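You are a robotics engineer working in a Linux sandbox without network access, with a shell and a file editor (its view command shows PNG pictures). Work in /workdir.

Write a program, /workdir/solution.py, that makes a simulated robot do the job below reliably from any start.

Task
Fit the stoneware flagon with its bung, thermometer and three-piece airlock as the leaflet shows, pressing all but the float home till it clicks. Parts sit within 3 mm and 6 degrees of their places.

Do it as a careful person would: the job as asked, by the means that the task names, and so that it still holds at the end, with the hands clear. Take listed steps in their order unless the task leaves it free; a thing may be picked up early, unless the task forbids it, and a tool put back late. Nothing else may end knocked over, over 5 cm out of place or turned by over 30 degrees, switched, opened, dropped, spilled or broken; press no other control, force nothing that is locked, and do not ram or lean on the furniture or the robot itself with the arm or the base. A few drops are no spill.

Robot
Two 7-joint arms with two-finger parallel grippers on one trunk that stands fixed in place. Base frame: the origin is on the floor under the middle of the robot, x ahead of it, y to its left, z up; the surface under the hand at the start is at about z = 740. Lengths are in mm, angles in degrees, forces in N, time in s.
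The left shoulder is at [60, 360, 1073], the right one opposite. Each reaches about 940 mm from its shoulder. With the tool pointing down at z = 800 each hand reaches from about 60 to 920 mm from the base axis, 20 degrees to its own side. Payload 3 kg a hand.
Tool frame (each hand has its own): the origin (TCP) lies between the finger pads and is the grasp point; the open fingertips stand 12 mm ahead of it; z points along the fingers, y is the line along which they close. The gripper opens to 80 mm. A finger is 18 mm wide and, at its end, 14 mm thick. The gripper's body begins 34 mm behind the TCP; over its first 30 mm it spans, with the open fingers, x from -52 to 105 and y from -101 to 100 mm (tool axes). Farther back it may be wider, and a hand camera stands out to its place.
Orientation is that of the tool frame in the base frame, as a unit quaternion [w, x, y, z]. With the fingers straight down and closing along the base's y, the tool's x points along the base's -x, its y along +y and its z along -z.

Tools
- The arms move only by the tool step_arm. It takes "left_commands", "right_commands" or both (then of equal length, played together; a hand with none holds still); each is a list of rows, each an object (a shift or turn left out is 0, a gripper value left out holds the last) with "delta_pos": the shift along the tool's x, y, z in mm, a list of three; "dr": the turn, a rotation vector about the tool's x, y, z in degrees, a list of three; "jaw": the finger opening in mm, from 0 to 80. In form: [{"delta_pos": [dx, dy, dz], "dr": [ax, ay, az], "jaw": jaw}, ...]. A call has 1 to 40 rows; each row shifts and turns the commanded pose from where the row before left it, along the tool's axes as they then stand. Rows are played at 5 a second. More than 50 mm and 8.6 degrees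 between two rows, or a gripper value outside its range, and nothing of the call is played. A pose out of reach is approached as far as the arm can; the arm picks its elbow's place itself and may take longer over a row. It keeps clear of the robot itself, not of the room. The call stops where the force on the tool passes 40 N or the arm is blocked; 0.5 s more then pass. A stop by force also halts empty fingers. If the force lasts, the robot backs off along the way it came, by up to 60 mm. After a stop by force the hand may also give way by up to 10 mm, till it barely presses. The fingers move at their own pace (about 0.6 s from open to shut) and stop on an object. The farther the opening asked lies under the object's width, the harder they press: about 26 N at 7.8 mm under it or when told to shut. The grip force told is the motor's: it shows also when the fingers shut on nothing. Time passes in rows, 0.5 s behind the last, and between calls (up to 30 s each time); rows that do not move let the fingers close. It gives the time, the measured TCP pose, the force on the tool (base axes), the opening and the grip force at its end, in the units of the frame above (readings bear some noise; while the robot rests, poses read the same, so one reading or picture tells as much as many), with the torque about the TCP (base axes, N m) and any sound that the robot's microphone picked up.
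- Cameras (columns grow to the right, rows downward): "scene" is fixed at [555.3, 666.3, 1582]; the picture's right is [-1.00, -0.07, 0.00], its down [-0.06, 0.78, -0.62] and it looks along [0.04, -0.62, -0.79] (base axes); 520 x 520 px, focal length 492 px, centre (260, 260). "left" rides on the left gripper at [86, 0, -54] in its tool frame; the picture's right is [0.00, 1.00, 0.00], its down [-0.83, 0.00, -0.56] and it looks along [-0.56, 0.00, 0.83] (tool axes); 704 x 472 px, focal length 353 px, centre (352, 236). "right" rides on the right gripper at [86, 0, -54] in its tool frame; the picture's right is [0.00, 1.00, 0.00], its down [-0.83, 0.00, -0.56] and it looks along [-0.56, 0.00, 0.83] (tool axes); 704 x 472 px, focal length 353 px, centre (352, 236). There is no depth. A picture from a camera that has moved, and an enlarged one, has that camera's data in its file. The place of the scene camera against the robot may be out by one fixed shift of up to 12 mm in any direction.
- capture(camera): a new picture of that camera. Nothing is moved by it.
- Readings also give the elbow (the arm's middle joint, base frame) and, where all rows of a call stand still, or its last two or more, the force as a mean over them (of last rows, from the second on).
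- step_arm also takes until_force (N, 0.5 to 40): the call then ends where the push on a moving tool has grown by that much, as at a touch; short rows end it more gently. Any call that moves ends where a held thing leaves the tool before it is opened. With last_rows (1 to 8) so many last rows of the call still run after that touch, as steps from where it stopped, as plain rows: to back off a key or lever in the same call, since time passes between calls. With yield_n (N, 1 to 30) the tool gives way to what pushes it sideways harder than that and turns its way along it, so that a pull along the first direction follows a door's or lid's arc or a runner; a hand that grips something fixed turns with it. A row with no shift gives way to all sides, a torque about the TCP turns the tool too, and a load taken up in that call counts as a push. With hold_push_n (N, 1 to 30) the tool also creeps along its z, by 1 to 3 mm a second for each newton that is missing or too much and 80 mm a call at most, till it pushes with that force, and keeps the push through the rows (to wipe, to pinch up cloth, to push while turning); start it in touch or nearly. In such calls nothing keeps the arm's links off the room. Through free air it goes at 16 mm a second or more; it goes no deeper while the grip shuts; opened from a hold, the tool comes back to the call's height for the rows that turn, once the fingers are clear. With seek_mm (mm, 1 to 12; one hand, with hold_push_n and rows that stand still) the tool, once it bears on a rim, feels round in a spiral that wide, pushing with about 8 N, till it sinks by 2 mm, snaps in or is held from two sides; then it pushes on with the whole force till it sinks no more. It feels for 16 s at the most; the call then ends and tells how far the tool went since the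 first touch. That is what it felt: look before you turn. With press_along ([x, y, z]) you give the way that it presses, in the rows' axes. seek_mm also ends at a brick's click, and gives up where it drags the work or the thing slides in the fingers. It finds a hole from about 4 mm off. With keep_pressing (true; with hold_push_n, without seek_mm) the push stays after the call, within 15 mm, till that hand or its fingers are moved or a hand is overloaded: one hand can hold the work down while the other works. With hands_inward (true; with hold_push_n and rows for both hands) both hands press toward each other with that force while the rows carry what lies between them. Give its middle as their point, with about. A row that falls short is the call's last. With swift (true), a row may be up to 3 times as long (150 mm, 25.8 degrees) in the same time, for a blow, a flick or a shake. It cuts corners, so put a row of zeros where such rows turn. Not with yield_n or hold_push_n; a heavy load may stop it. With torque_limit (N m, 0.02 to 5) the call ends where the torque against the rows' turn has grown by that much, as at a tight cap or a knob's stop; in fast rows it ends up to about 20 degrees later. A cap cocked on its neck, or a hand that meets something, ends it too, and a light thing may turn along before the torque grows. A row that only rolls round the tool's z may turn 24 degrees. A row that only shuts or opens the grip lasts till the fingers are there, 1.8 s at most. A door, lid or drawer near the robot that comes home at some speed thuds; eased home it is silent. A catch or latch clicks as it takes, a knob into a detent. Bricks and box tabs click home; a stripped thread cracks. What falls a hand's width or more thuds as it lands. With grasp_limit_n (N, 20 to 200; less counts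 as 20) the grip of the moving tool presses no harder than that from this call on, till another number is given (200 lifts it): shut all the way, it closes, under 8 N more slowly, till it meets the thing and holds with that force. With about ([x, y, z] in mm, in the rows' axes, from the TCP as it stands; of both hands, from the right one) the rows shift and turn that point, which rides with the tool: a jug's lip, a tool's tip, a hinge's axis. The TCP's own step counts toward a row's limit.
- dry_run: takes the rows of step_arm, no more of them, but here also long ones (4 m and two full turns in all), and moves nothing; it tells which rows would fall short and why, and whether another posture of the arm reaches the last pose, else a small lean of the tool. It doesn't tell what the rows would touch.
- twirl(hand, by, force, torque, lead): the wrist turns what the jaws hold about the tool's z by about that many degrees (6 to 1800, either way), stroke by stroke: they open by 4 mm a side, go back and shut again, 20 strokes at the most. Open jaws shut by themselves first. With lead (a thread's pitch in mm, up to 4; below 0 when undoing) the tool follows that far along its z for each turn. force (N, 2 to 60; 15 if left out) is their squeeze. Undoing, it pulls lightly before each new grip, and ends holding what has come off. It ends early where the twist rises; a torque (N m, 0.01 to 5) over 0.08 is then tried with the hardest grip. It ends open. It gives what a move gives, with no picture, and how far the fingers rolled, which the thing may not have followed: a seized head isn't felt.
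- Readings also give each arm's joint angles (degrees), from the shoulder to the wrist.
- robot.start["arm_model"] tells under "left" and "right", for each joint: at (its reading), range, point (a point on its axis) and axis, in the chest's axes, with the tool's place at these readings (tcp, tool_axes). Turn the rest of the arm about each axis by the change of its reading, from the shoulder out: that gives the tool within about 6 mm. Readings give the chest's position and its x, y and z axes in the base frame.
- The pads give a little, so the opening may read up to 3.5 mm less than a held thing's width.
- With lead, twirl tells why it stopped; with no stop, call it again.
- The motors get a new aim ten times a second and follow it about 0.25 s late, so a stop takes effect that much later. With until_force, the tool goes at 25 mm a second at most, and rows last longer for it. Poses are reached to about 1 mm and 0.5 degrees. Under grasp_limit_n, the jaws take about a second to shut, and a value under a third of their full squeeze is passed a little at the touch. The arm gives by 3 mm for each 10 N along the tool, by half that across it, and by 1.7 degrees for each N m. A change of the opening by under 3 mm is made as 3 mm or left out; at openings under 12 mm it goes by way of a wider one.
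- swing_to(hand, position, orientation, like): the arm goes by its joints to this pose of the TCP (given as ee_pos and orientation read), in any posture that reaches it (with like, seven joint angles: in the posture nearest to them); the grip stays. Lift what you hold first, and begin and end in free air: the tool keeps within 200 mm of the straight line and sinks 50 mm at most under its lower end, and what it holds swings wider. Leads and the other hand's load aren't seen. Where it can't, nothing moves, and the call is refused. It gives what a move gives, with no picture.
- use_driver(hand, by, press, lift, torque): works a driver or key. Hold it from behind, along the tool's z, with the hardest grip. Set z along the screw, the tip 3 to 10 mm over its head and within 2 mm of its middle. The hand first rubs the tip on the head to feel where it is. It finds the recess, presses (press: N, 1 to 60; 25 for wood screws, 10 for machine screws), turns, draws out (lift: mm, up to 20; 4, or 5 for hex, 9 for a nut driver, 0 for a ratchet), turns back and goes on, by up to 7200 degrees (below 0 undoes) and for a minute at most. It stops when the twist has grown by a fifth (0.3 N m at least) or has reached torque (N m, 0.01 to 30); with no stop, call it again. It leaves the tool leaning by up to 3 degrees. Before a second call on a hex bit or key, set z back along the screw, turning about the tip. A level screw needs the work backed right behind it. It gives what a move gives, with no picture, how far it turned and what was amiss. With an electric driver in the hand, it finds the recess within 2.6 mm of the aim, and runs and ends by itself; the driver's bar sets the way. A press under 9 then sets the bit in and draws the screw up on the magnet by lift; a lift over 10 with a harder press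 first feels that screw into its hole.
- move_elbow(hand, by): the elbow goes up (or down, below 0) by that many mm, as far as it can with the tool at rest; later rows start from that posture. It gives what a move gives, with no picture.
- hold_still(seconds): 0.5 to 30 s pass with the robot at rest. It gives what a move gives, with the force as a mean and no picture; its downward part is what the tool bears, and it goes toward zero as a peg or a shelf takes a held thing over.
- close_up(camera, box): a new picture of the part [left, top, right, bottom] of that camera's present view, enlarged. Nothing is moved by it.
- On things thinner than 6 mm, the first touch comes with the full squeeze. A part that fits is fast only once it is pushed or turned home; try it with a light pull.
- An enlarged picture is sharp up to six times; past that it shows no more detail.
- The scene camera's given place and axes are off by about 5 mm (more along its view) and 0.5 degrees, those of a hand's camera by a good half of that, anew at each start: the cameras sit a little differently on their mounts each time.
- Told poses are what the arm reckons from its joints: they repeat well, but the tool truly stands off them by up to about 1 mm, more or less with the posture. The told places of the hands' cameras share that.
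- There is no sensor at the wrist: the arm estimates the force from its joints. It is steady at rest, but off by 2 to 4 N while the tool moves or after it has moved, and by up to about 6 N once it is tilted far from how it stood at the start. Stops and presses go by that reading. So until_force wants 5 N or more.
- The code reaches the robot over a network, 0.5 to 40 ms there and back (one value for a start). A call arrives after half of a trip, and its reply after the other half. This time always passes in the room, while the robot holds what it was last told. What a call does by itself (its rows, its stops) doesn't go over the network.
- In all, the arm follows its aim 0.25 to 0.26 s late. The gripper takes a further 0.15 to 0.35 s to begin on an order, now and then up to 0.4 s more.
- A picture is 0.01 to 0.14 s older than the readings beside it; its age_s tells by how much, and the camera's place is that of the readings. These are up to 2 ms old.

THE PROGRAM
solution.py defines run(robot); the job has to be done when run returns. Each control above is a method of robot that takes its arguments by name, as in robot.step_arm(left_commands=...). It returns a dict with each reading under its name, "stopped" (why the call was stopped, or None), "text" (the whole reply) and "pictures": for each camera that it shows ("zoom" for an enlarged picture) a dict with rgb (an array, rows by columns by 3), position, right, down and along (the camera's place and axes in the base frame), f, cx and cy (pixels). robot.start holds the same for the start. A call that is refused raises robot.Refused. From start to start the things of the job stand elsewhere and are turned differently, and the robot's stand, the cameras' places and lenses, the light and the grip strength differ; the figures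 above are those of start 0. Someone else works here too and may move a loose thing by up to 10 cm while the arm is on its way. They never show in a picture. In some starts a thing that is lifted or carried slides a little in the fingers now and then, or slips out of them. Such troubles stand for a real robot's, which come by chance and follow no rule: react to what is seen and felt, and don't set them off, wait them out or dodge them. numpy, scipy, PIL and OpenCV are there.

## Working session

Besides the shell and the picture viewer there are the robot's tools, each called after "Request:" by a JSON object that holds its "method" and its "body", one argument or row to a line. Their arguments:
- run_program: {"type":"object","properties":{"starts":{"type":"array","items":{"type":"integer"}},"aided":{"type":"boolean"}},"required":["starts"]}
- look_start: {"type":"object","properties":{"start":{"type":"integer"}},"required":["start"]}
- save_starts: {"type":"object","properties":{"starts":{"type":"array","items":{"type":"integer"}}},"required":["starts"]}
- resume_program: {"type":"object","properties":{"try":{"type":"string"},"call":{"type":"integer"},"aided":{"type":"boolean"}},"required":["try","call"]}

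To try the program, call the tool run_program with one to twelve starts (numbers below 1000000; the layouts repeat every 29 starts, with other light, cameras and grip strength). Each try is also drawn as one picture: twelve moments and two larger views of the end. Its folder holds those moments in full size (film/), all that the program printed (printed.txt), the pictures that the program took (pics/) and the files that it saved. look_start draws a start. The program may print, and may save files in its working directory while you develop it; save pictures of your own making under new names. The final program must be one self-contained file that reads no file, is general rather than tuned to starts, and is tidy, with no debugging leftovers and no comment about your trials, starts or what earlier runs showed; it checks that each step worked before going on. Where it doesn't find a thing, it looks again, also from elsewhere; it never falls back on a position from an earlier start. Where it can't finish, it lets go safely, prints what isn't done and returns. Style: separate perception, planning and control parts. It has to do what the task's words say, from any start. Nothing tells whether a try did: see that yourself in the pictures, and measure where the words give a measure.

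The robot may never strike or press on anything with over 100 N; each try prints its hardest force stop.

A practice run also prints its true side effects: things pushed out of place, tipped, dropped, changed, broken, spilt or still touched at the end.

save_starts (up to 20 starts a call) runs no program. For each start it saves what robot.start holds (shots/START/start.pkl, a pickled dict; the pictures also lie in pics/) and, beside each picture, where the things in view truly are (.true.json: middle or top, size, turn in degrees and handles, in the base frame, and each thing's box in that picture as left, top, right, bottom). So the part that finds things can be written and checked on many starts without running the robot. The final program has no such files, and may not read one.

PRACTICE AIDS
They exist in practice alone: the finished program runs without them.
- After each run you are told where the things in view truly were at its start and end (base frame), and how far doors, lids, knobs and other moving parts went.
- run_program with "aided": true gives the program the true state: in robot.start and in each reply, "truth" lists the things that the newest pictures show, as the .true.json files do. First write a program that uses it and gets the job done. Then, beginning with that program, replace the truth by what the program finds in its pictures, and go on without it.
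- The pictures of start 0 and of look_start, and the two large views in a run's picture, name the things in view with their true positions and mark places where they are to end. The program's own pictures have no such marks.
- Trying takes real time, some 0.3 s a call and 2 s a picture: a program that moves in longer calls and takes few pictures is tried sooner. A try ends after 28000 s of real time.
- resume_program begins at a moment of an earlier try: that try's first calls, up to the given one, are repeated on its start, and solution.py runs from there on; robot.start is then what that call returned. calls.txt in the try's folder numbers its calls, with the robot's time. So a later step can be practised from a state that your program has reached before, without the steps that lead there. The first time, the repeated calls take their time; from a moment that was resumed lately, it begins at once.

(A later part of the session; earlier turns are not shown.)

```bash
cd /workdir && cat src/45_eyes.py src/60_control.py
```

```text
def camera_pose(picture):
    return make_pose(picture["position"], np.transpose([picture["right"], picture["down"], picture["along"]]))


class Eyes:
    """Takes pictures with the hand cameras and keeps the scene up to date from them."""

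    def __init__(self, link, scene):
        self.link, self.scene = link, scene
        pictures = link.reading["pictures"]
        self.mounts = {hand: inverse(link.tool(hand)) @ camera_pose(pictures[hand]) for hand in HANDS}
        self.lenses = {hand: pictures[hand] for hand in HANDS}
        self.gains = {hand: table_gains(pictures[hand]["rgb"]) for hand in HANDS}
        self.corrections = {hand: np.eye(4) for hand in HANDS}
        for hand in HANDS:
            scene.widen_table(self._view(hand, pictures[hand]))

    def _view(self, hand, picture, pose=None):
        tool = self.link.tool(hand)
        screens = finger_solids(tool, self.link.opening(hand))
        if hand in self.scene.grips:
            name, hold = self.scene.grips[hand]
            screens.append((SHAPES[name], tool @ hold))
        pose = camera_pose(picture) if pose is None else pose
        return View(picture, pose @ self.corrections[hand], self.gains[hand], screens, hand)

    def wide(self, hand):
        view = self._view(hand, self.link.call("capture", camera=hand)["pictures"][hand])
        self.scene.widen_table(view)
        return view

    def zoom(self, hand, points, margin):
        """An enlarged picture of these points and so many mm around them."""
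        whole = self._view(hand, self.lenses[hand], self.link.tool(hand) @ self.mounts[hand])
        pixels, border = whole.project(points), margin * whole.pixels_per_mm(points.mean(axis=0))
        low, high = np.clip([pixels.min(axis=0) - border, pixels.max(axis=0) + border], 0, whole.size)
        half = whole.size * np.clip(((high - low) / whole.size).max(), 1 / 6, 1) / 2
        centre = np.clip((low + high) / 2, half, whole.size - half)
        box = np.concatenate([centre - half, centre + half]).tolist()
        return self._view(hand, self.link.call("close_up", camera=hand, box=box)["pictures"]["zoom"])

    def zoom_on(self, hand, name, pose, margin=10):
        return self.zoom(hand, carry(pose, SHAPES[name].hull()), margin)

    def finger_views(self, hand):
        """A picture of each pad, with the opening at which it was taken."""
        opening = self.link.opening(hand)
        pads = np.split(carry(self.link.tool(hand), finger_edges(opening).points), 2)
        return {self.zoom(hand, pad, 8): opening for pad in pads}

    def calibrate(self, hand, finger_views):
        """Learn from the look of the fingers how the camera truly sits on the hand."""
        tool, camera = self.link.tool(hand), next(iter(finger_views)).pose
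        seen, share, _ = fit_pose(finger_views, lambda view, pose: placed(finger_edges(finger_views[view]), pose), tool,
                               camera[:3, 3], (3, 3, 3, 0.15, 0.15, 0.15), (7, 5, 3, 2, 1, 0.5, 0.3))
        if share > 0.6:
            self.corrections[hand] = inverse(camera) @ tool @ inverse(seen) @ camera
        return share > 0.6

    def confirm(self, hand, name):
        """Measure a thing closely where it is believed to be; False if it isn't there."""
        guess, others = self.scene.poses[name], self.scene.solids(but=[name])
        if name == "flagon" and self.scene.fitted:
            return self.confirm_assembly(hand)
        fit = fit_resting(self.zoom_on(hand, name, guess), name, guess, others)
        if fit.share > LOOKS[name].good:
            self.scene.place(name, fit.pose)
        return fit.share > LOOKS[name].good

    def confirm_assembly(self, hand):
        """Measure the flagon's place and turn by the parts that stand in it."""
        stack, guess = self.scene.assembly(), self.scene.poses["flagon"]
        points = carry(guess, stack.hull())
        view = self.zoom(hand, points[points[:, 2] > TABLE_Z + SHAPES["flagon"].length - 1], 8)
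        fit = fit_shape(view, stack, guess, (8, 8, 0.05, 0.05, 0.05, 10), self.scene.solids(but=self.scene.fitted), 5.0)
        found = fit.share > 0.45 and fit.count > 60
        if found:
            self.scene.hole_line = fit.pose[:3, 0]
            self.scene.place("flagon", fit.pose)
        return found

    def search(self, view, name):
        """Look for a thing all over a picture just taken, and at the likely places more closely."""
        others, good = self.scene.solids(but=[name]), LOOKS[name].good
        guesses = [pose for score, pose in self.scene.candidates(view, name)[:12] if score > 0.35]
        for _ in range(3):
            if not guesses:
                break
            here = [np.linalg.norm(middle(name, pose) - middle(name, guesses[0])) < SHAPES[name].size + 15
                    for pose in guesses]
            close = self.zoom_on(view.hand, name, guesses[0], margin=25)
            fit = max((fit_either_way(close, name, guess, others) for guess in itertools.compress(guesses, here)),
                      key=lambda fit: fit.share)
            if fit.share > good:
                self.scene.place(name, fit.pose)
                return True
            guesses = [guess for guess, near in zip(guesses, here) if not near]
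        return False

    def take_stock(self, hand):
        """Forget the things that are no longer where they were, and search for all that are missing."""
        view = self.wide(hand)
        for name in LOOKS:
            if name in self.scene.poses and name not in self.scene.fitted and self.scene.is_gone(view, name):
                self.scene.forget(name)
        for name in self.scene.missing():
            self.search(view, name)
        return view

    def track(self, hand, name):
        """Take stock, and measure one thing closely wherever in the view it now is; False if it isn't found."""
        view = self.take_stock(hand)
        if name not in self.scene.poses:
            return False
        if not self.confirm(hand, name):
            self.scene.forget(name)
            if not (self.search(view, name) and self.confirm(hand, name)):
                self.scene.forget(name)
        return name in self.scene.poses

    def measure_hold(self, hand):
        """Measure how the part lies in the fingers; False if it can't be made out."""
        name, hold = self.scene.grips.pop(hand)
        tool = self.link.tool(hand)
        view = self.zoom_on(hand, name, tool @ hold, margin=16)
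        if name == "bung":
            view.unsquash(tool, self.link.opening(hand), 2 * SHAPES[name].radius)
        fit = fit_held(view, name, tool, tool @ hold, self.scene.solids())
        self.scene.grips[hand] = name, inverse(tool) @ fit.pose if fit.share > 0.45 else hold
        return fit.share > 0.45

    def find_at_seat(self, hand, name):
        """Look for a part at its seat, home or not; False if it isn't there."""
        seat, depth = self.scene.seat(name), FITTINGS[name].depth
        view = self.zoom_on(hand, name, shifted(seat, Z * 4), margin=12)
        others = self.scene.solids(but=[name])
        fits = [fit_shape(view, SHAPES[name], shifted(seat, Z * height), (1.5, 1.5, 1.5, 2, 2, 10), others, 3.0)
                for height in np.arange(0, min(depth, 30), 4.0)]
        fit = max(fits, key=lambda fit: fit.share - 0.008 * abs(fit.pose[2, 3] - seat[2, 3]))
        if fit.share > 0.5:
            self.scene.place(name, fit.pose)
        return fit.share > 0.5


# ======================================================================================
# Control
# ======================================================================================

MAX_PUSH = 34.0
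LEAD_IN = 3.0   # a tip that is this deep has found its hole
CATCH = 7.0     # the catch is met no earlier than this above the seat
TRIES = 8
UP = np.eye(5)[2]
OTHER = {"left": "right", "right": "left"}
PARKING = {hand: np.array([380, SIDE[hand] * 470, 1100, 0, 0], float) for hand in HANDS}
VIEWPOINTS = [(hand, np.array([x, SIDE[hand] * y, z, SIDE[hand] * yaw, tilt], float))
              for x, y, z, yaw, tilt in ((430, 220, 1100, 0, 0), (640, 330, 1100, -70, 10), (420, 200, 1100, 0, 35),
                                         (700, 100, 1110, -20, 10), (620, 420, 1100, 40, 15), (740, 250, 1100, -150, 15))
              for hand in HANDS]
# Where the tip feels for a hole that it missed: along the camera's view, and across it.
FEELS = ((0, 0), (0, 0), (1.6, 0), (-1.6, 0), (0, 1.6), (0, -1.6), (3.2, 0), (-3.2, 0))


class Setback(Exception):
    """A step did not work out; the job takes stock and tries again."""


class Arms:
    """Moves the hands, and notices when a move is stopped or a part is lost."""

    def __init__(self, link, scene, planner):
        self.link, self.scene, self.planner = link, scene, planner

    def play(self, hand, rows, **limits):
        """Play rows; gives why they were stopped, if they were."""
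        stopped = None
        while rows and not stopped:
            stopped = self.link.call("step_arm", **{f"{hand}_commands": rows[:40]}, **limits)["stopped"]
            rows = rows[40:]
        if hand in self.scene.grips:
            name = self.scene.grips[hand][0]
            if self.link.opening(hand) < 2.0:
                del self.scene.grips[hand]
                raise Setback(f"the {name} slipped out of the fingers")
        return stopped

    def set_jaws(self, hand, opening):
        self.play(hand, [{"jaw": float(np.clip(opening, 0, 80))}, {}, {}])

    def move(self, hand, goal, **limits):
        """Go straight to a station, easing in and out; gives why the move was stopped, if it was."""
        start = self.planner.station(hand)
        way, swing = np.linalg.norm((goal - start)[:3]), np.linalg.norm((goal - start)[3:])
        if way < 2.5 and swing < 1:
            return None
        share = np.linspace(0, 1, 2 + int(max(way / (22 if hand in self.scene.grips else 30), swing / 5.2)))[1:]
        poses = [station_pose(start + (goal - start) * part) for part in share ** 2 * (3 - 2 * share)]
        return self.play(hand, rows_through(self.link.tool(hand), [station_pose(start)] + poses), **limits)

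    def go(self, hand, goal):
        """Go to a station by a way that is clear of the things."""
        route = self.planner.route(hand, self.planner.station(hand), goal, self.scene.grips.get(hand))
        if route is None:
            raise Setback("there is no free way")
        for station in route:
            stopped = self.move(hand, station, **({"until_force": 12} if station is goal else {}))
            if stopped or np.abs(self.planner.station(hand) - station).max() > 10:
                raise Setback(f"the {hand} hand did not arrive ({stopped})")

    def shift(self, hand, shift, step=5.0, **limits):
        """Move by a short way in the base frame, without turning."""
        count = 1 + int(np.linalg.norm(shift) / step)
        row = {"delta_pos": (np.asarray(shift) @ self.link.tool(hand)[:3, :3] / count).tolist()}
        return self.play(hand, [row] * count, **limits)

    def bring(self, hand, in_tool, point, **limits):
        """Shift a point of the tool frame to a point of the base frame."""
        return self.shift(hand, point - carry(self.link.tool(hand), in_tool), **limits)

    def set_upright(self, hand, hold, point):
        """Stand the held part upright, with its tip at the point."""
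        tool = self.link.tool(hand)
        axis = (tool @ hold)[:3, 2]
        swing = unit(np.cross(axis, Z)) * angle(axis, Z)
        tip = carry(tool, hold[:3, 3])
        poses = [nudged(tool, tip, change) for change in
                 between(np.zeros(6), np.append(point - tip, swing), 2 + int(angle(axis, Z) / 3))]
        self.play(hand, rows_through(tool, poses))

    def feel_in(self, hand):
        """Bear down lightly and feel round till the held part sinks onto its seat."""
        self.play(hand, [{}] * 3, hold_push_n=8, seek_mm=4, press_along=(-self.link.tool(hand)[2, :3]).tolist())

    def press(self, hand, most):
        """Push down in small steps, by so much at most, till it clicks or is hard; ease off and give the force."""
        start, pushed, hardest = self.link.tool(hand)[2, 3], 0.0, 0.0
        while not self.link.clicks and hardest < MAX_PUSH and start - self.link.tool(hand)[2, 3] < most and pushed < 45:
            self.shift(hand, -1.2 * Z)
            pushed, hardest = pushed + 1.2, max(hardest, self.link.force(hand)[2])
        self.shift(hand, Z * (pushed - (start - self.link.tool(hand)[2, 3]) + 1.5), step=3.0)
        return hardest

    def raise_elbow(self, hand):
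        """Take the posture that the planner reckons with."""
        for _ in range(4):
            before = self.link.reading[f"{hand}_elbow"][2]
            if self.link.call("move_elbow", hand=hand, by=150)[f"{hand}_elbow"][2] < before + 6:
                break

    def park(self, hand):
        if np.abs(self.planner.station(hand) - PARKING[hand]).max() > 10:
            self.go(hand, PARKING[hand])


class Job:
    """The steps of the leaflet, each checked before the next."""

    def __init__(self, robot):
        self.link, self.scene = Link(robot), Scene()
        self.eyes, self.planner = Eyes(self.link, self.scene), Planner(self.link, self.scene)
        self.arms = Arms(self.link, self.scene, self.planner)
        self.calibrated = set()

    # -- finding

    def calibrate(self, hand):
        views = {}
        for opening in (20, 80):
            self.arms.set_jaws(hand, opening)
            views.update(self.eyes.finger_views(hand))
        if self.eyes.calibrate(hand, views):
            self.calibrated.add(hand)

    def survey(self, names):
        """Look from one viewpoint after another till these things are found."""
        for hand, station in VIEWPOINTS:
            if len(self.calibrated) == 2 and all(name in self.scene.poses for name in names):
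                return
            self.arms.park(OTHER[hand])
            if hand not in self.scene.grips and self.planner.in_reach(hand, [(station, None)]):
                self.arms.go(hand, station)
                if hand not in self.calibrated:
                    self.calibrate(hand)
                self.eyes.take_stock(hand)
        if not all(name in self.scene.poses for name in names):
            raise Setback("not found: " + ", ".join(name for name in names if name not in self.scene.poses))

    def visit(self, option):
        """Bring a hand to the station from which it looks at its work, with the other one out of the way."""
        self.arms.park(OTHER[option.hand])
        self.arms.go(option.hand, option.look)
        self.arms.raise_elbow(option.hand)

    def track(self, hand, name):
        """Measure a thing closely from here; gives how far it is from where it was believed to be."""
        before = self.scene.poses[name]
        if not self.eyes.track(hand, name):
            raise Setback(f"the {name} is not where it was")
        after = self.scene.poses[name]
        return np.linalg.norm(after[:3, 3] - before[:3, 3]) + angle(after[:3, 2], before[:3, 2])

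    # -- picking up and putting down

    def sweep(self, name):
        """Push a part slowly over the table, to where there is room to take it."""
        option = self.planner.sweep(name)
        if option is None:
            raise Setback(f"the {name} is out of reach")
        self.planner.tried.append(option)
        self.visit(option)
        if self.track(option.hand, name) > 8:
            raise Setback(f"the {name} has moved")
        self.arms.set_jaws(option.hand, 0)
        self.arms.go(option.hand, option.station)
        self.arms.shift(option.hand, option.push[:3], step=2.0, until_force=8)
        self.scene.poses.pop(name)
        self.arms.shift(option.hand, 60 * Z, step=15.0)

    def pick_up(self, name, pick):
        hand = pick.hand
        self.planner.tried.append(pick)
        self.visit(pick)
        self.arms.set_jaws(hand, GRIP_WIDTHS[name] + 20)
        if self.track(hand, name) > 15:
            raise Setback(f"the {name} has moved")
        station = self.planner.grasp(name, *pick.station[3:])
        if self.planner.gaps(hand, [station], hand_balls([self.link.opening(hand)])).min() < 0:
            raise Setback(f"something is in the way of the {name}")
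        self.arms.go(hand, station + 3 * UP)
        if not self.eyes.confirm(hand, name):
            self.scene.forget(name)
            raise Setback(f"the {name} is not between the fingers")
        station = self.planner.grasp(name, *station[3:])
        if np.abs(station - self.planner.station(hand)).max() > 9:
            raise Setback(f"the fingers did not get round the {name}")
        self.arms.bring(hand, np.zeros(3), station[:3], until_force=8)
        self.arms.set_jaws(hand, 0)
        hold = inverse(self.link.tool(hand)) @ self.scene.poses.pop(name)
        if self.link.opening(hand) < 0.7 * GRIP_WIDTHS[name]:
            raise Setback(f"the fingers missed the {name}")
        self.scene.grips[hand] = name, centred(hold)
        self.link.clicks = 0
        self.arms.shift(hand, Z * (45 if name == "thermometer" else 30), step=12.0)
        self.check_hold(hand)

    def check_hold(self, hand):
        if not self.eyes.measure_hold(hand):
            raise Setback(f"the {self.scene.grips[hand][0]} can't be made out in the fingers")
        return self.scene.grips[hand][1]

    def let_go(self, hand):
        name = self.scene.grips.pop(hand)[0]
        self.arms.set_jaws(hand, GRIP_WIDTHS[name] + 10)

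    def set_down(self, hand):
        name, place = self.scene.grips[hand][0], self.planner.set_down_held(hand)
        if place is None:
            raise Setback(f"there is no room to put the {name} down")
        self.arms.park(OTHER[hand])
        self.arms.go(hand, place.station + 25 * UP)
        self.arms.bring(hand, np.zeros(3), place.station[:3] - 2 * Z, step=3.0, until_force=6)
        self.let_go(hand)
        self.arms.shift(hand, 120 * Z, step=15.0)
        self.arms.set_jaws(hand, 80)
        self.eyes.take_stock(hand)

    # -- fitting

    def sunk(self, hand):
        """How far the tip of the held part is below the entrance of its seat."""
        name, hold = self.scene.grips[hand]
        return self.scene.entrance(name)[2] - carry(self.link.tool(hand), hold[:3, 3])[2]

    def check_upright(self, hand):
        name, hold = self.scene.grips[hand]
        if angle((self.link.tool(hand) @ hold)[:3, 2], Z) > 15:
            raise Setback(f"the {name} has swung in the fingers")

    def enter(self, hand, name, short):
        """Lead the held part into its seat till it is so far short of home or meets the catch."""
        depth = FITTINGS[name].depth - short
        for along, across in FEELS:
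            tip = self.check_hold(hand)[:3, 3]
            self.check_upright(hand)
            closing = self.link.tool(hand)[:3, 1]
            entrance = self.scene.entrance(name) + along * np.cross(closing, Z) + across * closing
            self.arms.set_upright(hand, self.scene.grips[hand][1], entrance + 12 * Z)
            for height in (7, 2.5):
                self.arms.bring(hand, tip, entrance + height * Z)
            self.arms.bring(hand, tip, entrance - depth * Z, step=2.5, until_force=6)
            if self.sunk(hand) < LEAD_IN and FITTINGS[name].snug:
                self.arms.feel_in(hand)
            elif LEAD_IN < self.sunk(hand) < depth - CATCH:
                self.arms.bring(hand, tip, entrance - depth * Z, step=2.5, until_force=12)
            if self.sunk(hand) > max(LEAD_IN, depth - CATCH):
                self.eyes.measure_hold(hand)
                self.check_upright(hand)
                if self.sunk(hand) > max(LEAD_IN, depth - CATCH) - 2:
                    return
            self.arms.shift(hand, Z * (self.sunk(hand) + 12))
        raise Setback(f"the {name} does not go in")

    def insert(self, hand):
        """Fit the part that the hand holds, and press it home as far as the grip allows."""
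        name = self.scene.grips[hand][0]
        for _ in range(4):
            self.survey(["flagon"])
            place = self.planner.place_held(hand)
            if place is None:
                return self.set_down(hand)
            self.visit(place)
            moved, hold = self.track(hand, "flagon"), self.check_hold(hand)
            if moved < 8 and np.abs(hold - place.hold)[:3, 3].max() + abs(upright_tilt(hold) - place.station[4]) < 5:
                break
        self.planner.tried.append(place)
        self.arms.go(hand, station_at(self.scene.entrance(name) + 20 * Z, hold[:3, 3], place.station[3],
                                      upright_tilt(hold)))
        seen = -35 < place.station[4] < STEEP and self.eyes.confirm(hand, "flagon")
        if not seen and self.scene.is_gone(self.eyes.wide(hand), "flagon"):
            self.scene.forget("flagon")
            raise Setback("the flagon has moved")
        self.enter(hand, name, place.short)
        if FITTINGS[name].clicks and place.short == 0:
            if self.arms.press(hand, FITTINGS[name].depth - self.sunk(hand) + 5) < 7 and not self.link.clicks:
                self.scene.forget("flagon")
                raise Setback(f"there is no seat under the {name}")
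        self.let_go(hand)
        self.arms.shift(hand, 40 * Z, step=10.0)
        self.inspect(name, place)

    def tamp(self, name):
        """Press a part that stands in its seat home with the fingertips."""
        opening = 18 if name == "cup" else 0
        place = self.planner.tamp(name, opening)
        if place is None:
            raise Setback(f"the top of the {name} is out of reach")
        hand, tip, seat = place.hand, place.hold[:3, 3], self.scene.seat(name)[:3, 3]
        self.visit(place)
        if self.track(hand, "flagon") > 8:
            raise Setback("the flagon has moved")
        self.arms.set_jaws(hand, opening)
        self.arms.go(hand, station_at(seat + Z * (self.scene.off_seat(name)[1] + 12), tip, *place.station[3:]))
        self.arms.bring(hand, tip, seat, step=2.5, until_force=6)
        self.arms.press(hand, carry(self.link.tool(hand), tip)[2] - seat[2] + 4)
        self.arms.shift(hand, 40 * Z, step=10.0)
        self.inspect(name, place)

    def inspect(self, name, place):
        """Look at a part that has been fitted; it counts as home if it has clicked and stands true."""
        self.visit(place)
        self.arms.set_jaws(place.hand, 80)
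        self.scene.poses.pop(name, None)
        if not self.eyes.find_at_seat(place.hand, name):
            raise Setback(f"the {name} is not in its seat")
        beside, above, lean = self.scene.off_seat(name)
        if beside < 8 and above < 3 and lean < 6 and (self.link.clicks or not FITTINGS[name].clicks):
            self.scene.fitted.append(name)
            self.scene.turn_holes(self.scene.poses["bung"][:3, 0])

    def attempt(self, name):
        """One try at a step of the leaflet, from whatever state the last one left."""
        if not self.scene.holder(name):
            self.survey(["flagon", name])
            self.rest_hands()
            beside, above, lean = self.scene.off_seat(name)
            if FITTINGS[name].clicks and beside < 6 and above > -5 and lean < 12:
                return self.tamp(name)
            if name == "bung":
                self.scene.turn_holes(self.planner.hole_line_for_cup())
            pick = self.planner.pick_to_fit(name, HANDS) or self.planner.pick_to_move(name, HANDS)
            if pick is None:
                return self.sweep(name)
            self.pick_up(name, pick)
        self.insert(self.scene.holder(name))

    def rest_hands(self):
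        for hand in HANDS:
            self.arms.park(hand)
            if self.link.opening(hand) < 75:
                self.arms.set_jaws(hand, 80)

    def fit(self, name):
        self.planner.tried.clear()
        for _ in range(TRIES):
            try:
                self.attempt(name)
            except Setback as setback:
                print(f"{name}: {setback}")
            if name in self.scene.fitted:
                return True
        return False

    def finish(self):
        """Put down whatever is held, and take both hands away."""
        for hand in HANDS:
            try:
                if hand in self.scene.grips:
                    self.set_down(hand)
                self.arms.park(hand)
            except Setback as setback:
                print(setback)

    def run(self):
        for hand in HANDS:
            self.arms.move(hand, PARKING[hand])
        try:
            self.survey(list(LOOKS))
        except Setback as setback:
            print(setback)
        done = list(itertools.takewhile(self.fit, PARTS))
        self.finish()
        print("All parts are fitted." if len(done) == len(PARTS) else "Not fitted: " + ", ".join(PARTS[len(done):]))


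def run(robot):
    Job(robot).run()
```

```bash
cd /workdir && cat src/50_plan.py
```

```text
# ======================================================================================
# Planning
# ======================================================================================
# A station is a tool pose whose fingers close along a level line: [x, y, z, yaw, tilt].  At yaw 0
# and tilt 0 the fingers point down with the camera on the robot's side; a tilt raises the camera.

DOWN = np.diag([-1.0, 1.0, -1.0])
SIDE = {"left": 1, "right": -1}
CAMERA = np.array([87.0, 0.0, -54.0])
WRIST_TURNS = (-205.0, 115.0)
UPPER_ARM, FOREARM = 326.6, 392.8
REACH = 716.0       # from the shoulder to the middle of the wrist
# Balls that fill the forearm: how far up from the wrist, how far toward the fork on its inner side, and radius.
FOREARM_BALLS = np.array([(0, -10, 64), (0, 82, 66), (80, 85, 55), (150, 55, 65), (220, 0, 70)], float)
STEEP = 50.0        # from this tilt on, the hand comes in from the side
LEAST_GAP = 1.0
NEAREST_X = 360.0   # nothing is pushed nearer than this to the robot, where the table ends
GRIP_WIDTHS = {"bung": 57, "thermometer": 12, "cup": 32, "float": 21, "cap": 38}

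# A way to have a hand at a part: its station, the part's pose in the tool frame, how far short of
# home the part is let go, the station from which the hand looks at the place beforehand, and a sweep's push.
Option = namedtuple("Option", "cost hand station hold short look push", defaults=(0.0, None, None))


def station_pose(station):
    return make_pose(station[:3], turn(Z, station[3]) @ turn(Y, station[4]) @ DOWN)


def station_at(point, in_tool, yaw, tilt):
    """The station that brings a point of the tool frame to a point of the base frame."""
    station = np.array([0, 0, 0, yaw, tilt], float)
    station[:3] = point - carry(station_pose(station), in_tool)
    return station


def at_height(station, height):
    return np.array([*station[:2], height, *station[3:]])


def bearing(vector):
    return float(np.degrees(np.arctan2(vector[1], vector[0])))


def nearest_turn(degrees, near, period=360.0):
    return degrees + period * round((near - degrees) / period)


def upright_tilt(hold):
    """The tilt of the tool at which the part that it holds stands upright."""
    return float(np.degrees(np.arctan2(hold[0, 2], -hold[2, 2])))


def centred(hold):
    """The hold once the pads have drawn the part's axis into their middle plane."""
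    axis = unit(hold[:3, 2] * [1, 0, 1])
    return make_pose(hold[:3, 3] * [1, 0, 1], axes_along(axis, hold[:3, 0]))


def between(start, goal, count):
    return [start + (goal - start) * share for share in np.arange(1, count + 1) / count]


def along(corners):
    return [station for pair in zip(corners, corners[1:]) for station in between(*pair, 8)]


def rows_through(start, poses):
    """The rows of step_arm that lead from one pose through the others."""
    steps = [inverse(before) @ after for before, after in zip([start] + poses, poses)]
    return [{"delta_pos": step[:3, 3].tolist(), "dr": turn_between(np.eye(4), step).tolist()} for step in steps]


def hand_balls(openings):
    """Balls (x, y, z, radius) that fill the hand, with the fingers at each of the openings."""
    balls = [(0, y, -55, 21) for y in np.linspace(-81, 81, 13)]
    balls += [(0, y, -90, 27) for y in np.linspace(-78, 78, 5)]
    balls += [(-40, 0, -63, 23), (92, 0, -68, 28), (55, 0, -88, 25), (0, 65, -132, 32), (0, -65, -132, 32),
              (0, 0, -130, 50), (0, 0, -175, 55), (0, 0, -215, 65), (0, 0, -250, 62)]
    for z, inner, outer in ((12, 0, 14.3), (3, 0, 14.3), (-6, 0, 16), (-16, 8, 21), (-27, 8, 26)):
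        balls += [(x, side * (opening / 2 + y), z, 0) for opening in openings for side in (-1, 1)
                  for x in (-9, 0, 9) for y in (inner, (inner + outer) / 2, outer)]
    return np.array(balls, float)


def pad_dip(rotation, way):
    """How far the pads stand out from their middle along a way."""
    return 9 * (abs(rotation[:, 0] @ way) + abs(rotation[:, 2] @ way))


class Planner:
    """Chooses hands, grasps and ways that are in reach and keep clear of everything."""

    def __init__(self, link, scene):
        self.link, self.scene = link, scene
        self.tried = []     # options that the present step has used; others are preferred to them

    def without(self, name):
        """A planner for a copy of the scene that lacks this thing."""
        scene = copy.deepcopy(self.scene)
        scene.poses.pop(name, None)
        return Planner(self.link, scene)

    # -- the arm and its room

    def arm_bearing(self, hand, position):
        return bearing(position[:3] - self.link.shoulder(hand))

    def station(self, hand):
        """The station at which the hand stands now."""
        tool = self.link.tool(hand)
        near = self.arm_bearing(hand, tool[:3, 3]) + SIDE[hand] * self.link.wrist_turn(hand)
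        return np.array([*tool[:3, 3], nearest_turn(bearing(tool[:3, 1]) - 90, near),
                         np.degrees(np.arctan2(tool[2, 0], -tool[2, 2]))])

    def wrist_turn(self, hand, station):
        return SIDE[hand] * (station[3] - self.arm_bearing(hand, station))

    def yaws(self, hand, position, tilt, offset=0.0, step=15):
        """The yaws, at offset plus whole steps, that the wrist allows."""
        low, high = WRIST_TURNS[0], WRIST_TURNS[1] + (45 if tilt > STEEP else 0)
        return [yaw for yaw in offset + np.arange(-540, 540, step)
                if low < self.wrist_turn(hand, np.array([*position, yaw])) < high]

    def wrist(self, hand, tool):
        """With the elbow at its highest: the middle of the wrist, and the ways up the forearm and to its fork."""
        shoulder, behind = self.link.shoulder(hand), carry(tool, -207 * Z)
        back = shoulder - behind
        for _ in range(2):
            inward = unit(back - tool[:3, 2] * (back @ tool[:3, 2]))
            span = shoulder - behind - 88 * inward
            length = np.linalg.norm(span)
            rise = np.arccos(min(1, (FOREARM ** 2 + length ** 2 - UPPER_ARM ** 2) / (2 * FOREARM * length))) + 0.21
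            back = np.cos(rise) * span / length + np.sin(rise) * unit(Z - span * span[2] / length ** 2)
        return shoulder - span, back, SIDE[hand] * np.cross(inward, tool[:3, 2])

    def balls_at(self, hand, stations, balls):
        """The centres of the balls and of those of the forearm at each station, and their radii."""
        centres = []
        for tool in map(station_pose, stations):
            wrist, *ways = self.wrist(hand, tool)
            centres.append(np.vstack([carry(tool, balls[:, :3]), wrist + FOREARM_BALLS[:, :2] @ ways]))
        return np.array(centres), np.append(balls[:, 3], FOREARM_BALLS[:, 2])

    def gaps(self, hand, stations, balls):
        """For each station, the room left to the table, the walls and each thing."""
        centres, radii = self.balls_at(hand, stations, balls)
        columns = [centres[..., 2] - TABLE_Z, self.scene.wall_gap(centres)]
        for shape, pose in self.scene.obstacles():
            local = into(pose, centres)
            distance = np.linalg.norm(local - shape.centre, axis=-1) - shape.size
            near = distance - radii < 30
            distance[near] = shape.distance(local[near])
            columns.append(distance)
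        return np.stack([(column - radii).min(axis=1) for column in columns], axis=1)

    def strain(self, hand, station):
        """How awkward a station is for the arm; infinite where it is out of reach."""
        tool = station_pose(station)
        wrist, back, fork = self.wrist(hand, tool)
        reach = np.linalg.norm(wrist - self.link.shoulder(hand))
        bend, roll = angle(back, -tool[:3, 2]), angle(fork, SIDE[hand] * np.cross(Z, back))
        if reach > REACH or roll > 140:
            return np.inf
        easy_turn = 90 if station[4] > STEEP else -15
        return (max(0, reach - 640, 340 - reach) / 30 + ((self.wrist_turn(hand, station) - easy_turn) / 110) ** 2
                + (station[4] / 50) ** 2 + max(0, 28 - bend) / 8 + max(0, roll - 110) / 15)

    def costs(self, hand, stations, balls):
        """The cost of each station; infinite where it is out of reach or the hand has no room."""
        costs = []
        for station, gap in zip(stations, self.gaps(hand, stations, balls)):
            repeats = sum(option.hand == hand and np.abs(option.station - station).max() < 40 for option in self.tried)
            crowding = np.maximum(16 - gap[1:], 0).sum() / 5 if gap.min() > LEAST_GAP else np.inf
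            costs.append(self.strain(hand, station) + crowding + 2 * repeats)
        return costs

    def load_balls(self, grip, opening=80.0):
        if grip is None:
            return hand_balls([opening])
        name, hold = grip
        points = carry(hold, SHAPES[name].hull())
        return np.vstack([hand_balls([GRIP_WIDTHS[name]]), np.pad(points, ((0, 0), (0, 1)))])

    # -- ways

    def turning_stations(self, hand, station):
        """Where the hand swings up from a steep tilt: side on, and well within reach."""
        if station[4] <= STEEP:
            return []
        shoulder, spot = self.link.shoulder(hand), station.copy()
        spot[:2] = shoulder[:2] + (station[:2] - shoulder[:2]) * min(1, 600 / np.linalg.norm(station[:2] - shoulder[:2]))
        if self.wrist_turn(hand, station) > 0:
            spot[3] = self.arm_bearing(hand, station) + SIDE[hand] * 90
        return [spot, spot * [1, 1, 1, 1, 0]]

    def clear_height(self, hand, stations, balls):
        """The height from which the hand passes above all things at these stations."""
        centres, radii = self.balls_at(hand, [at_height(station, 0) for station in stations], balls)
        return self.scene.top() + 15 - (centres[..., 2] - radii).min()

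    def route(self, hand, start, goal, grip=None):
        """Stations that lead up, across above the things and down to the goal; None if there is no room."""
        corners = [start, goal]
        if min(start[4], goal[4]) <= STEEP or abs(start[3] - goal[3]) > 45:
            corners[1:1] = self.turning_stations(hand, start) + self.turning_stations(hand, goal)[::-1]
        balls = self.load_balls(grip)
        lowest = max(start[2], goal[2])
        if np.abs(start - goal)[[0, 1, 3, 4]].max() > 45:
            lowest = self.clear_height(hand, [start] + along(corners), balls)
        for height in lowest + np.array([0, 25, 50, 90, 140, 200]):
            raised = [at_height(corner, max(corner[2], height)) for corner in corners]
            if self.gaps(hand, along(raised), balls).min() > 8:
                above = at_height(goal, np.clip(self.clear_height(hand, [goal], balls), goal[2], raised[-1][2]))
                return raised + [above, goal]
        return None

    def in_reach(self, hand, stops):
        """Whether the arm can go from where it is through the stops, each given as (station, grip)."""
        way = [self.station(hand)]
        for goal, grip in stops:
            route = self.route(hand, way[-1], goal, grip)
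            if route is None:
                return False
            for station in route:
                if np.abs(station - way[-1]).max() > 1:
                    way += between(way[-1], station, 1 + int(np.abs(station - way[-1])[3:].sum() // 70))
        rows = rows_through(self.link.tool(hand), [station_pose(station) for station in way[1:]])
        try:
            return not rows or "short" not in self.link.call("dry_run", **{f"{hand}_commands": rows})["text"]
        except self.link.robot.Refused:
            return False

    def look_station(self, hand, point, station, grip=None):
        """A station from which the camera sees the point past the fingers and what they hold."""
        ray = turn(Y, -14 if grip else -25)[:, 2]
        tilts = np.clip(station[4], -25, 60), np.clip(station[4], -10, 10)
        stations = [station_at(point, CAMERA + distance * ray, station[3], tilt)
                    for distance in (210, 260, 330) for tilt in tilts]
        clear = self.gaps(hand, stations, self.load_balls(grip)).min(axis=1) > 12
        return stations[int(clear.argmax())]

    # -- grasps and placements

    def grasp(self, name, yaw, tilt):
        """The station at which the pads take the part as high as they must, at about this yaw."""
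        part = self.scene.poses[name]
        if abs(part[2, 2]) < 0.7:
            yaw = nearest_turn(bearing(part[:3, 2]), yaw, 180)
        rotation = station_pose([0, 0, 0, yaw, tilt])[:3, :3]
        pad = carry(part, Z * (FITTINGS[name].finger_stop + pad_dip(rotation, part[:3, 2])))
        pad[2] = max(pad[2], TABLE_Z + 1.5 + pad_dip(rotation, Z))
        return station_at(pad, Z * PAD_Z, yaw, tilt)

    def picks(self, hand, name):
        part, options = self.scene.poses[name], []
        lying = abs(part[2, 2]) < 0.7
        for tilt in (0, -15, -28, 15, 30, 45):
            yaws = self.yaws(hand, part[:3, 3], tilt, *((bearing(part[:3, 2]), 180) if lying else ()))
            stations = [self.grasp(name, yaw, tilt) for yaw in yaws]
            for station, cost in zip(stations, self.costs(hand, stations, hand_balls([GRIP_WIDTHS[name] + 20]))):
                hold = inverse(station_pose(station)) @ part
                pad = into(hold, Z * PAD_Z)
                cost += 0.3 * max(0, pad[2] + 4 - SHAPES[name].length) + 0.3 * np.hypot(*pad[:2])
                cost += max(0, 16 - angle(CAMERA - carry(hold, Z * SHAPES[name].length), hold[:3, 2])) / 4
                options.append(Option(cost, hand, station, hold))
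        return [option for option in options if option.cost < np.inf]

    def placements(self, hand, name, hold, openings=None):
        """Ways to bring a part that is held so into its seat, each as deep as the hand has room for."""
        tilt, seat = upright_tilt(hold), self.scene.seat(name)[:3, 3]
        if not -62 < tilt < 108:
            return []
        balls = hand_balls(openings or [GRIP_WIDTHS[name] - 1, GRIP_WIDTHS[name] + 10])
        yaws, options = self.yaws(hand, seat, tilt), []
        for share in (0, 0.15, 0.3, 0.5, 0.7):
            short = share * FITTINGS[name].depth
            stations = [station_at(seat + Z * short, hold[:3, 3], yaw, tilt) for yaw in yaws]
            costs = self.costs(hand, stations, balls) if stations else []
            options += [Option(cost + 8 * share + 3 * (share > 0), hand, station, hold, short)
                        for station, cost in zip(stations, costs) if cost < np.inf]
            yaws = [yaw for yaw, cost in zip(yaws, costs) if cost == np.inf]
        return options

    def set_downs(self, hand, name, hold):
        """Ways to put a part that is held so on a free spot of the table that both hands reach."""
        leans = [lean for lean in LOOKS[name].rests if lean or name != "thermometer"]
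        wanted = [nearest_turn(upright_tilt(hold) + sign * lean, 0) for lean in leans for sign in (-1, 1)]
        tilt = np.clip(min(wanted, key=lambda tilt: abs(tilt - 10)), -25, 45)
        balls, stations = self.load_balls((name, hold)), []
        for x in range(440, 700, 60):
            for y in range(-300, 301, 60):
                spot = np.array([x, y, TABLE_Z + 15])
                if all(shape.distance(into(pose, spot)) > 90 for shape, pose in self.scene.obstacles()):
                    stations += [np.array([x, y, 0, self.arm_bearing(hand, spot) + yaw, tilt]) for yaw in (0, 60, -60)]
        if not stations:
            return []
        height = TABLE_Z + 1.5 - (carry(station_pose(stations[0]), balls[:, :3])[:, 2] - balls[:, 3]).min()
        stations = [at_height(station, height) for station in stations]
        costs = self.costs(hand, stations, hand_balls([GRIP_WIDTHS[name] + 20]))
        return [Option(cost + np.hypot(station[0] - 500, station[1]) / 100, hand, station, hold)
                for station, cost in zip(stations, costs) if cost < np.inf]

    def pairs(self, name, hands, placements_for):
        """(cost, pick, placement) for all ways to move a part, best first."""
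        found = []
        for hand in hands:
            by_tilt = {}
            for pick in self.picks(hand, name):
                key = round(upright_tilt(pick.hold) / 8)
                if key not in by_tilt:
                    by_tilt[key] = placements_for(hand, name, pick.hold)
                found += [(pick.cost + place.cost + abs(pick.station[3] - place.station[3]) / 200,
                           pick, place._replace(hold=pick.hold)) for place in by_tilt[key]]
        return sorted(found, key=lambda pair: pair[0])

    def hole_line_for_cup(self):
        """The bung's turn at which the thermometer will stand behind the cup, as the cup's hand sees it."""
        trial = self.without("bung")
        trial.scene.poses["bung"] = shifted(self.scene.seat("bung"), -BIG_HOLE * self.scene.hole_line)
        pairs = trial.pairs("cup", HANDS, trial.placements) if "cup" in self.scene.poses else []
        if pairs:
            return unit(station_pose(pairs[0][2].station)[:3, 2] * [1, 1, 0])
        return heading(self.arm_bearing("right", self.scene.poses["flagon"][:3, 3]))

    def spin_cost(self, name, place):
        if name != "bung":
            return 0.0
        return (angle((station_pose(place.station) @ place.hold)[:3, 0], self.scene.hole_line) / 15) ** 2

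    def with_look(self, option, name, grip=None):
        """The option, with the station from which to look at the part, or at its seat if it is held."""
        point = middle(name, self.scene.poses[name]) if grip is None else self.scene.entrance(name)
        return option._replace(look=self.look_station(option.hand, point, option.station, grip))

    def first_in_reach(self, plans, limit=30):
        """The first plan whose stops the arm can go through; plans that share a hopeless start are skipped."""
        starts = {}
        for option, stops in plans:
            key = (option.hand, *np.round(stops[0][0]))
            if starts.get(key, 0) >= 3:
                continue
            if self.in_reach(option.hand, stops):
                return option
            starts[key] = starts.get(key, 0) + 1
            if sum(starts.values()) >= limit:
                break
        return None

    def pick_to_fit(self, name, hands):
        """A grasp with which the same hand can go on to fit the part, or None."""
        def plans():
            pairs = self.pairs(name, hands, self.placements)
            for _, pick, place in sorted(pairs, key=lambda pair: pair[0] + self.spin_cost(name, pair[2])):
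                grip = name, pick.hold
                pick, place = self.with_look(pick, name), self.with_look(place, name, grip)
                yield pick, [(pick.look, None), (pick.station, None), (place.look, grip), (place.station, grip)]
        return self.first_in_reach(plans())

    def pick_to_move(self, name, hands):
        """Any grasp of the part, or None."""
        picks = sorted((pick for hand in hands for pick in self.picks(hand, name)), key=lambda pick: pick.cost)
        picks = (self.with_look(pick, name) for pick in picks)
        return self.first_in_reach((pick, [(pick.look, None), (pick.station, None)]) for pick in picks)

    def place_held(self, hand):
        """How to fit the part that the hand holds, or None."""
        grip = name, hold = self.scene.grips[hand]
        yaw = self.station(hand)[3]
        places = sorted(self.placements(hand, name, hold),
                        key=lambda place: place.cost + self.spin_cost(name, place) + abs(place.station[3] - yaw) / 100)
        places = (self.with_look(place, name, grip) for place in places)
        return self.first_in_reach((place, [(place.look, grip), (place.station, grip)]) for place in places)

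    def set_down_held(self, hand):
        grip = name, hold = self.scene.grips[hand]
        places = sorted(self.set_downs(hand, name, hold), key=lambda place: place.cost)
        return self.first_in_reach((place, [(place.station, grip)]) for place in places)

    def freeing_push(self, name, way):
        """The shortest push of a part along a way that brings it to where a hand can take it, or None."""
        part, trial = self.scene.poses[name], self.without(name)
        others, points = trial.scene.obstacles(), carry(part, SHAPES[name].hull())
        for length in range(20, 161, 20):
            moved = points + (length + 10) * way
            if (moved[:, 0].min() < min(NEAREST_X, points[:, 0].min())
                    or any(shape.distance(into(pose, moved)).min() < 2 for shape, pose in others)):
                return None
            trial.scene.poses[name] = shifted(part, (length - 15) * way)
            if any(trial.picks(hand, name) for hand in HANDS):
                return length * way
        return None

    def sweep(self, name):
        """How to push a part, with the shut fingers, out of a place where no hand has room to take it; or None."""
        part, trial, balls, options = self.scene.poses[name], self.without(name), hand_balls([0]), []
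        body = carry(part, Z * min(FITTINGS[name].finger_stop + 6, SHAPES[name].length / 1.2))
        for degrees in bearing(part[:3, 2]) + np.arange(0, 360, 45):
            way = heading(degrees)
            push = self.freeing_push(name, way)
            if push is None:
                continue
            behind = body + way * (((carry(part, SHAPES[name].hull()) - body) @ way).min() - 18)
            for hand, tilt in itertools.product(HANDS, (0, -20, 20)):
                for yaw in self.yaws(hand, behind, tilt, degrees, 90):
                    start = station_at([*behind[:2], TABLE_Z + 15], Z * PAD_Z, yaw, tilt)
                    push_on = np.append(push + 8 * way, [0, 0])
                    cost = max(self.costs(hand, [start], balls)
                               + trial.costs(hand, between(start, start + push_on, 4), balls))
                    cost += np.linalg.norm(push) / 40 + 3 * (round(degrees - bearing(part[:3, 2])) % 90 != 0)
                    options.append(Option(cost, hand, start, None, push=push_on))
        options = sorted((option for option in options if option.cost < np.inf), key=lambda option: option.cost)
        options = (self.with_look(option, name) for option in options)
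        return self.first_in_reach((option, [(option.look, None), (option.station, None)]) for option in options)

    def tamp(self, name, opening):
        """How to set the fingertips on the top of a part in its seat, or None."""
        places, trial = [], self.without(name)
        for tilt in (0, -20, -35):
            axis = turn(Y, -tilt) @ -Z
            top = np.array([-9 * np.sign(tilt), 0, 12])
            hold = make_pose(top - axis * SHAPES[name].length, axes_along(axis))
            places += [place for hand in HANDS for place in trial.placements(hand, name, hold, [opening])
                       if place.short == 0]
        places = (place._replace(look=self.look_station(place.hand, self.scene.entrance(name), place.station))
                  for place in sorted(places, key=lambda place: place.cost))
        return self.first_in_reach((place, [(place.look, None), (place.station, None)]) for place in places)
```

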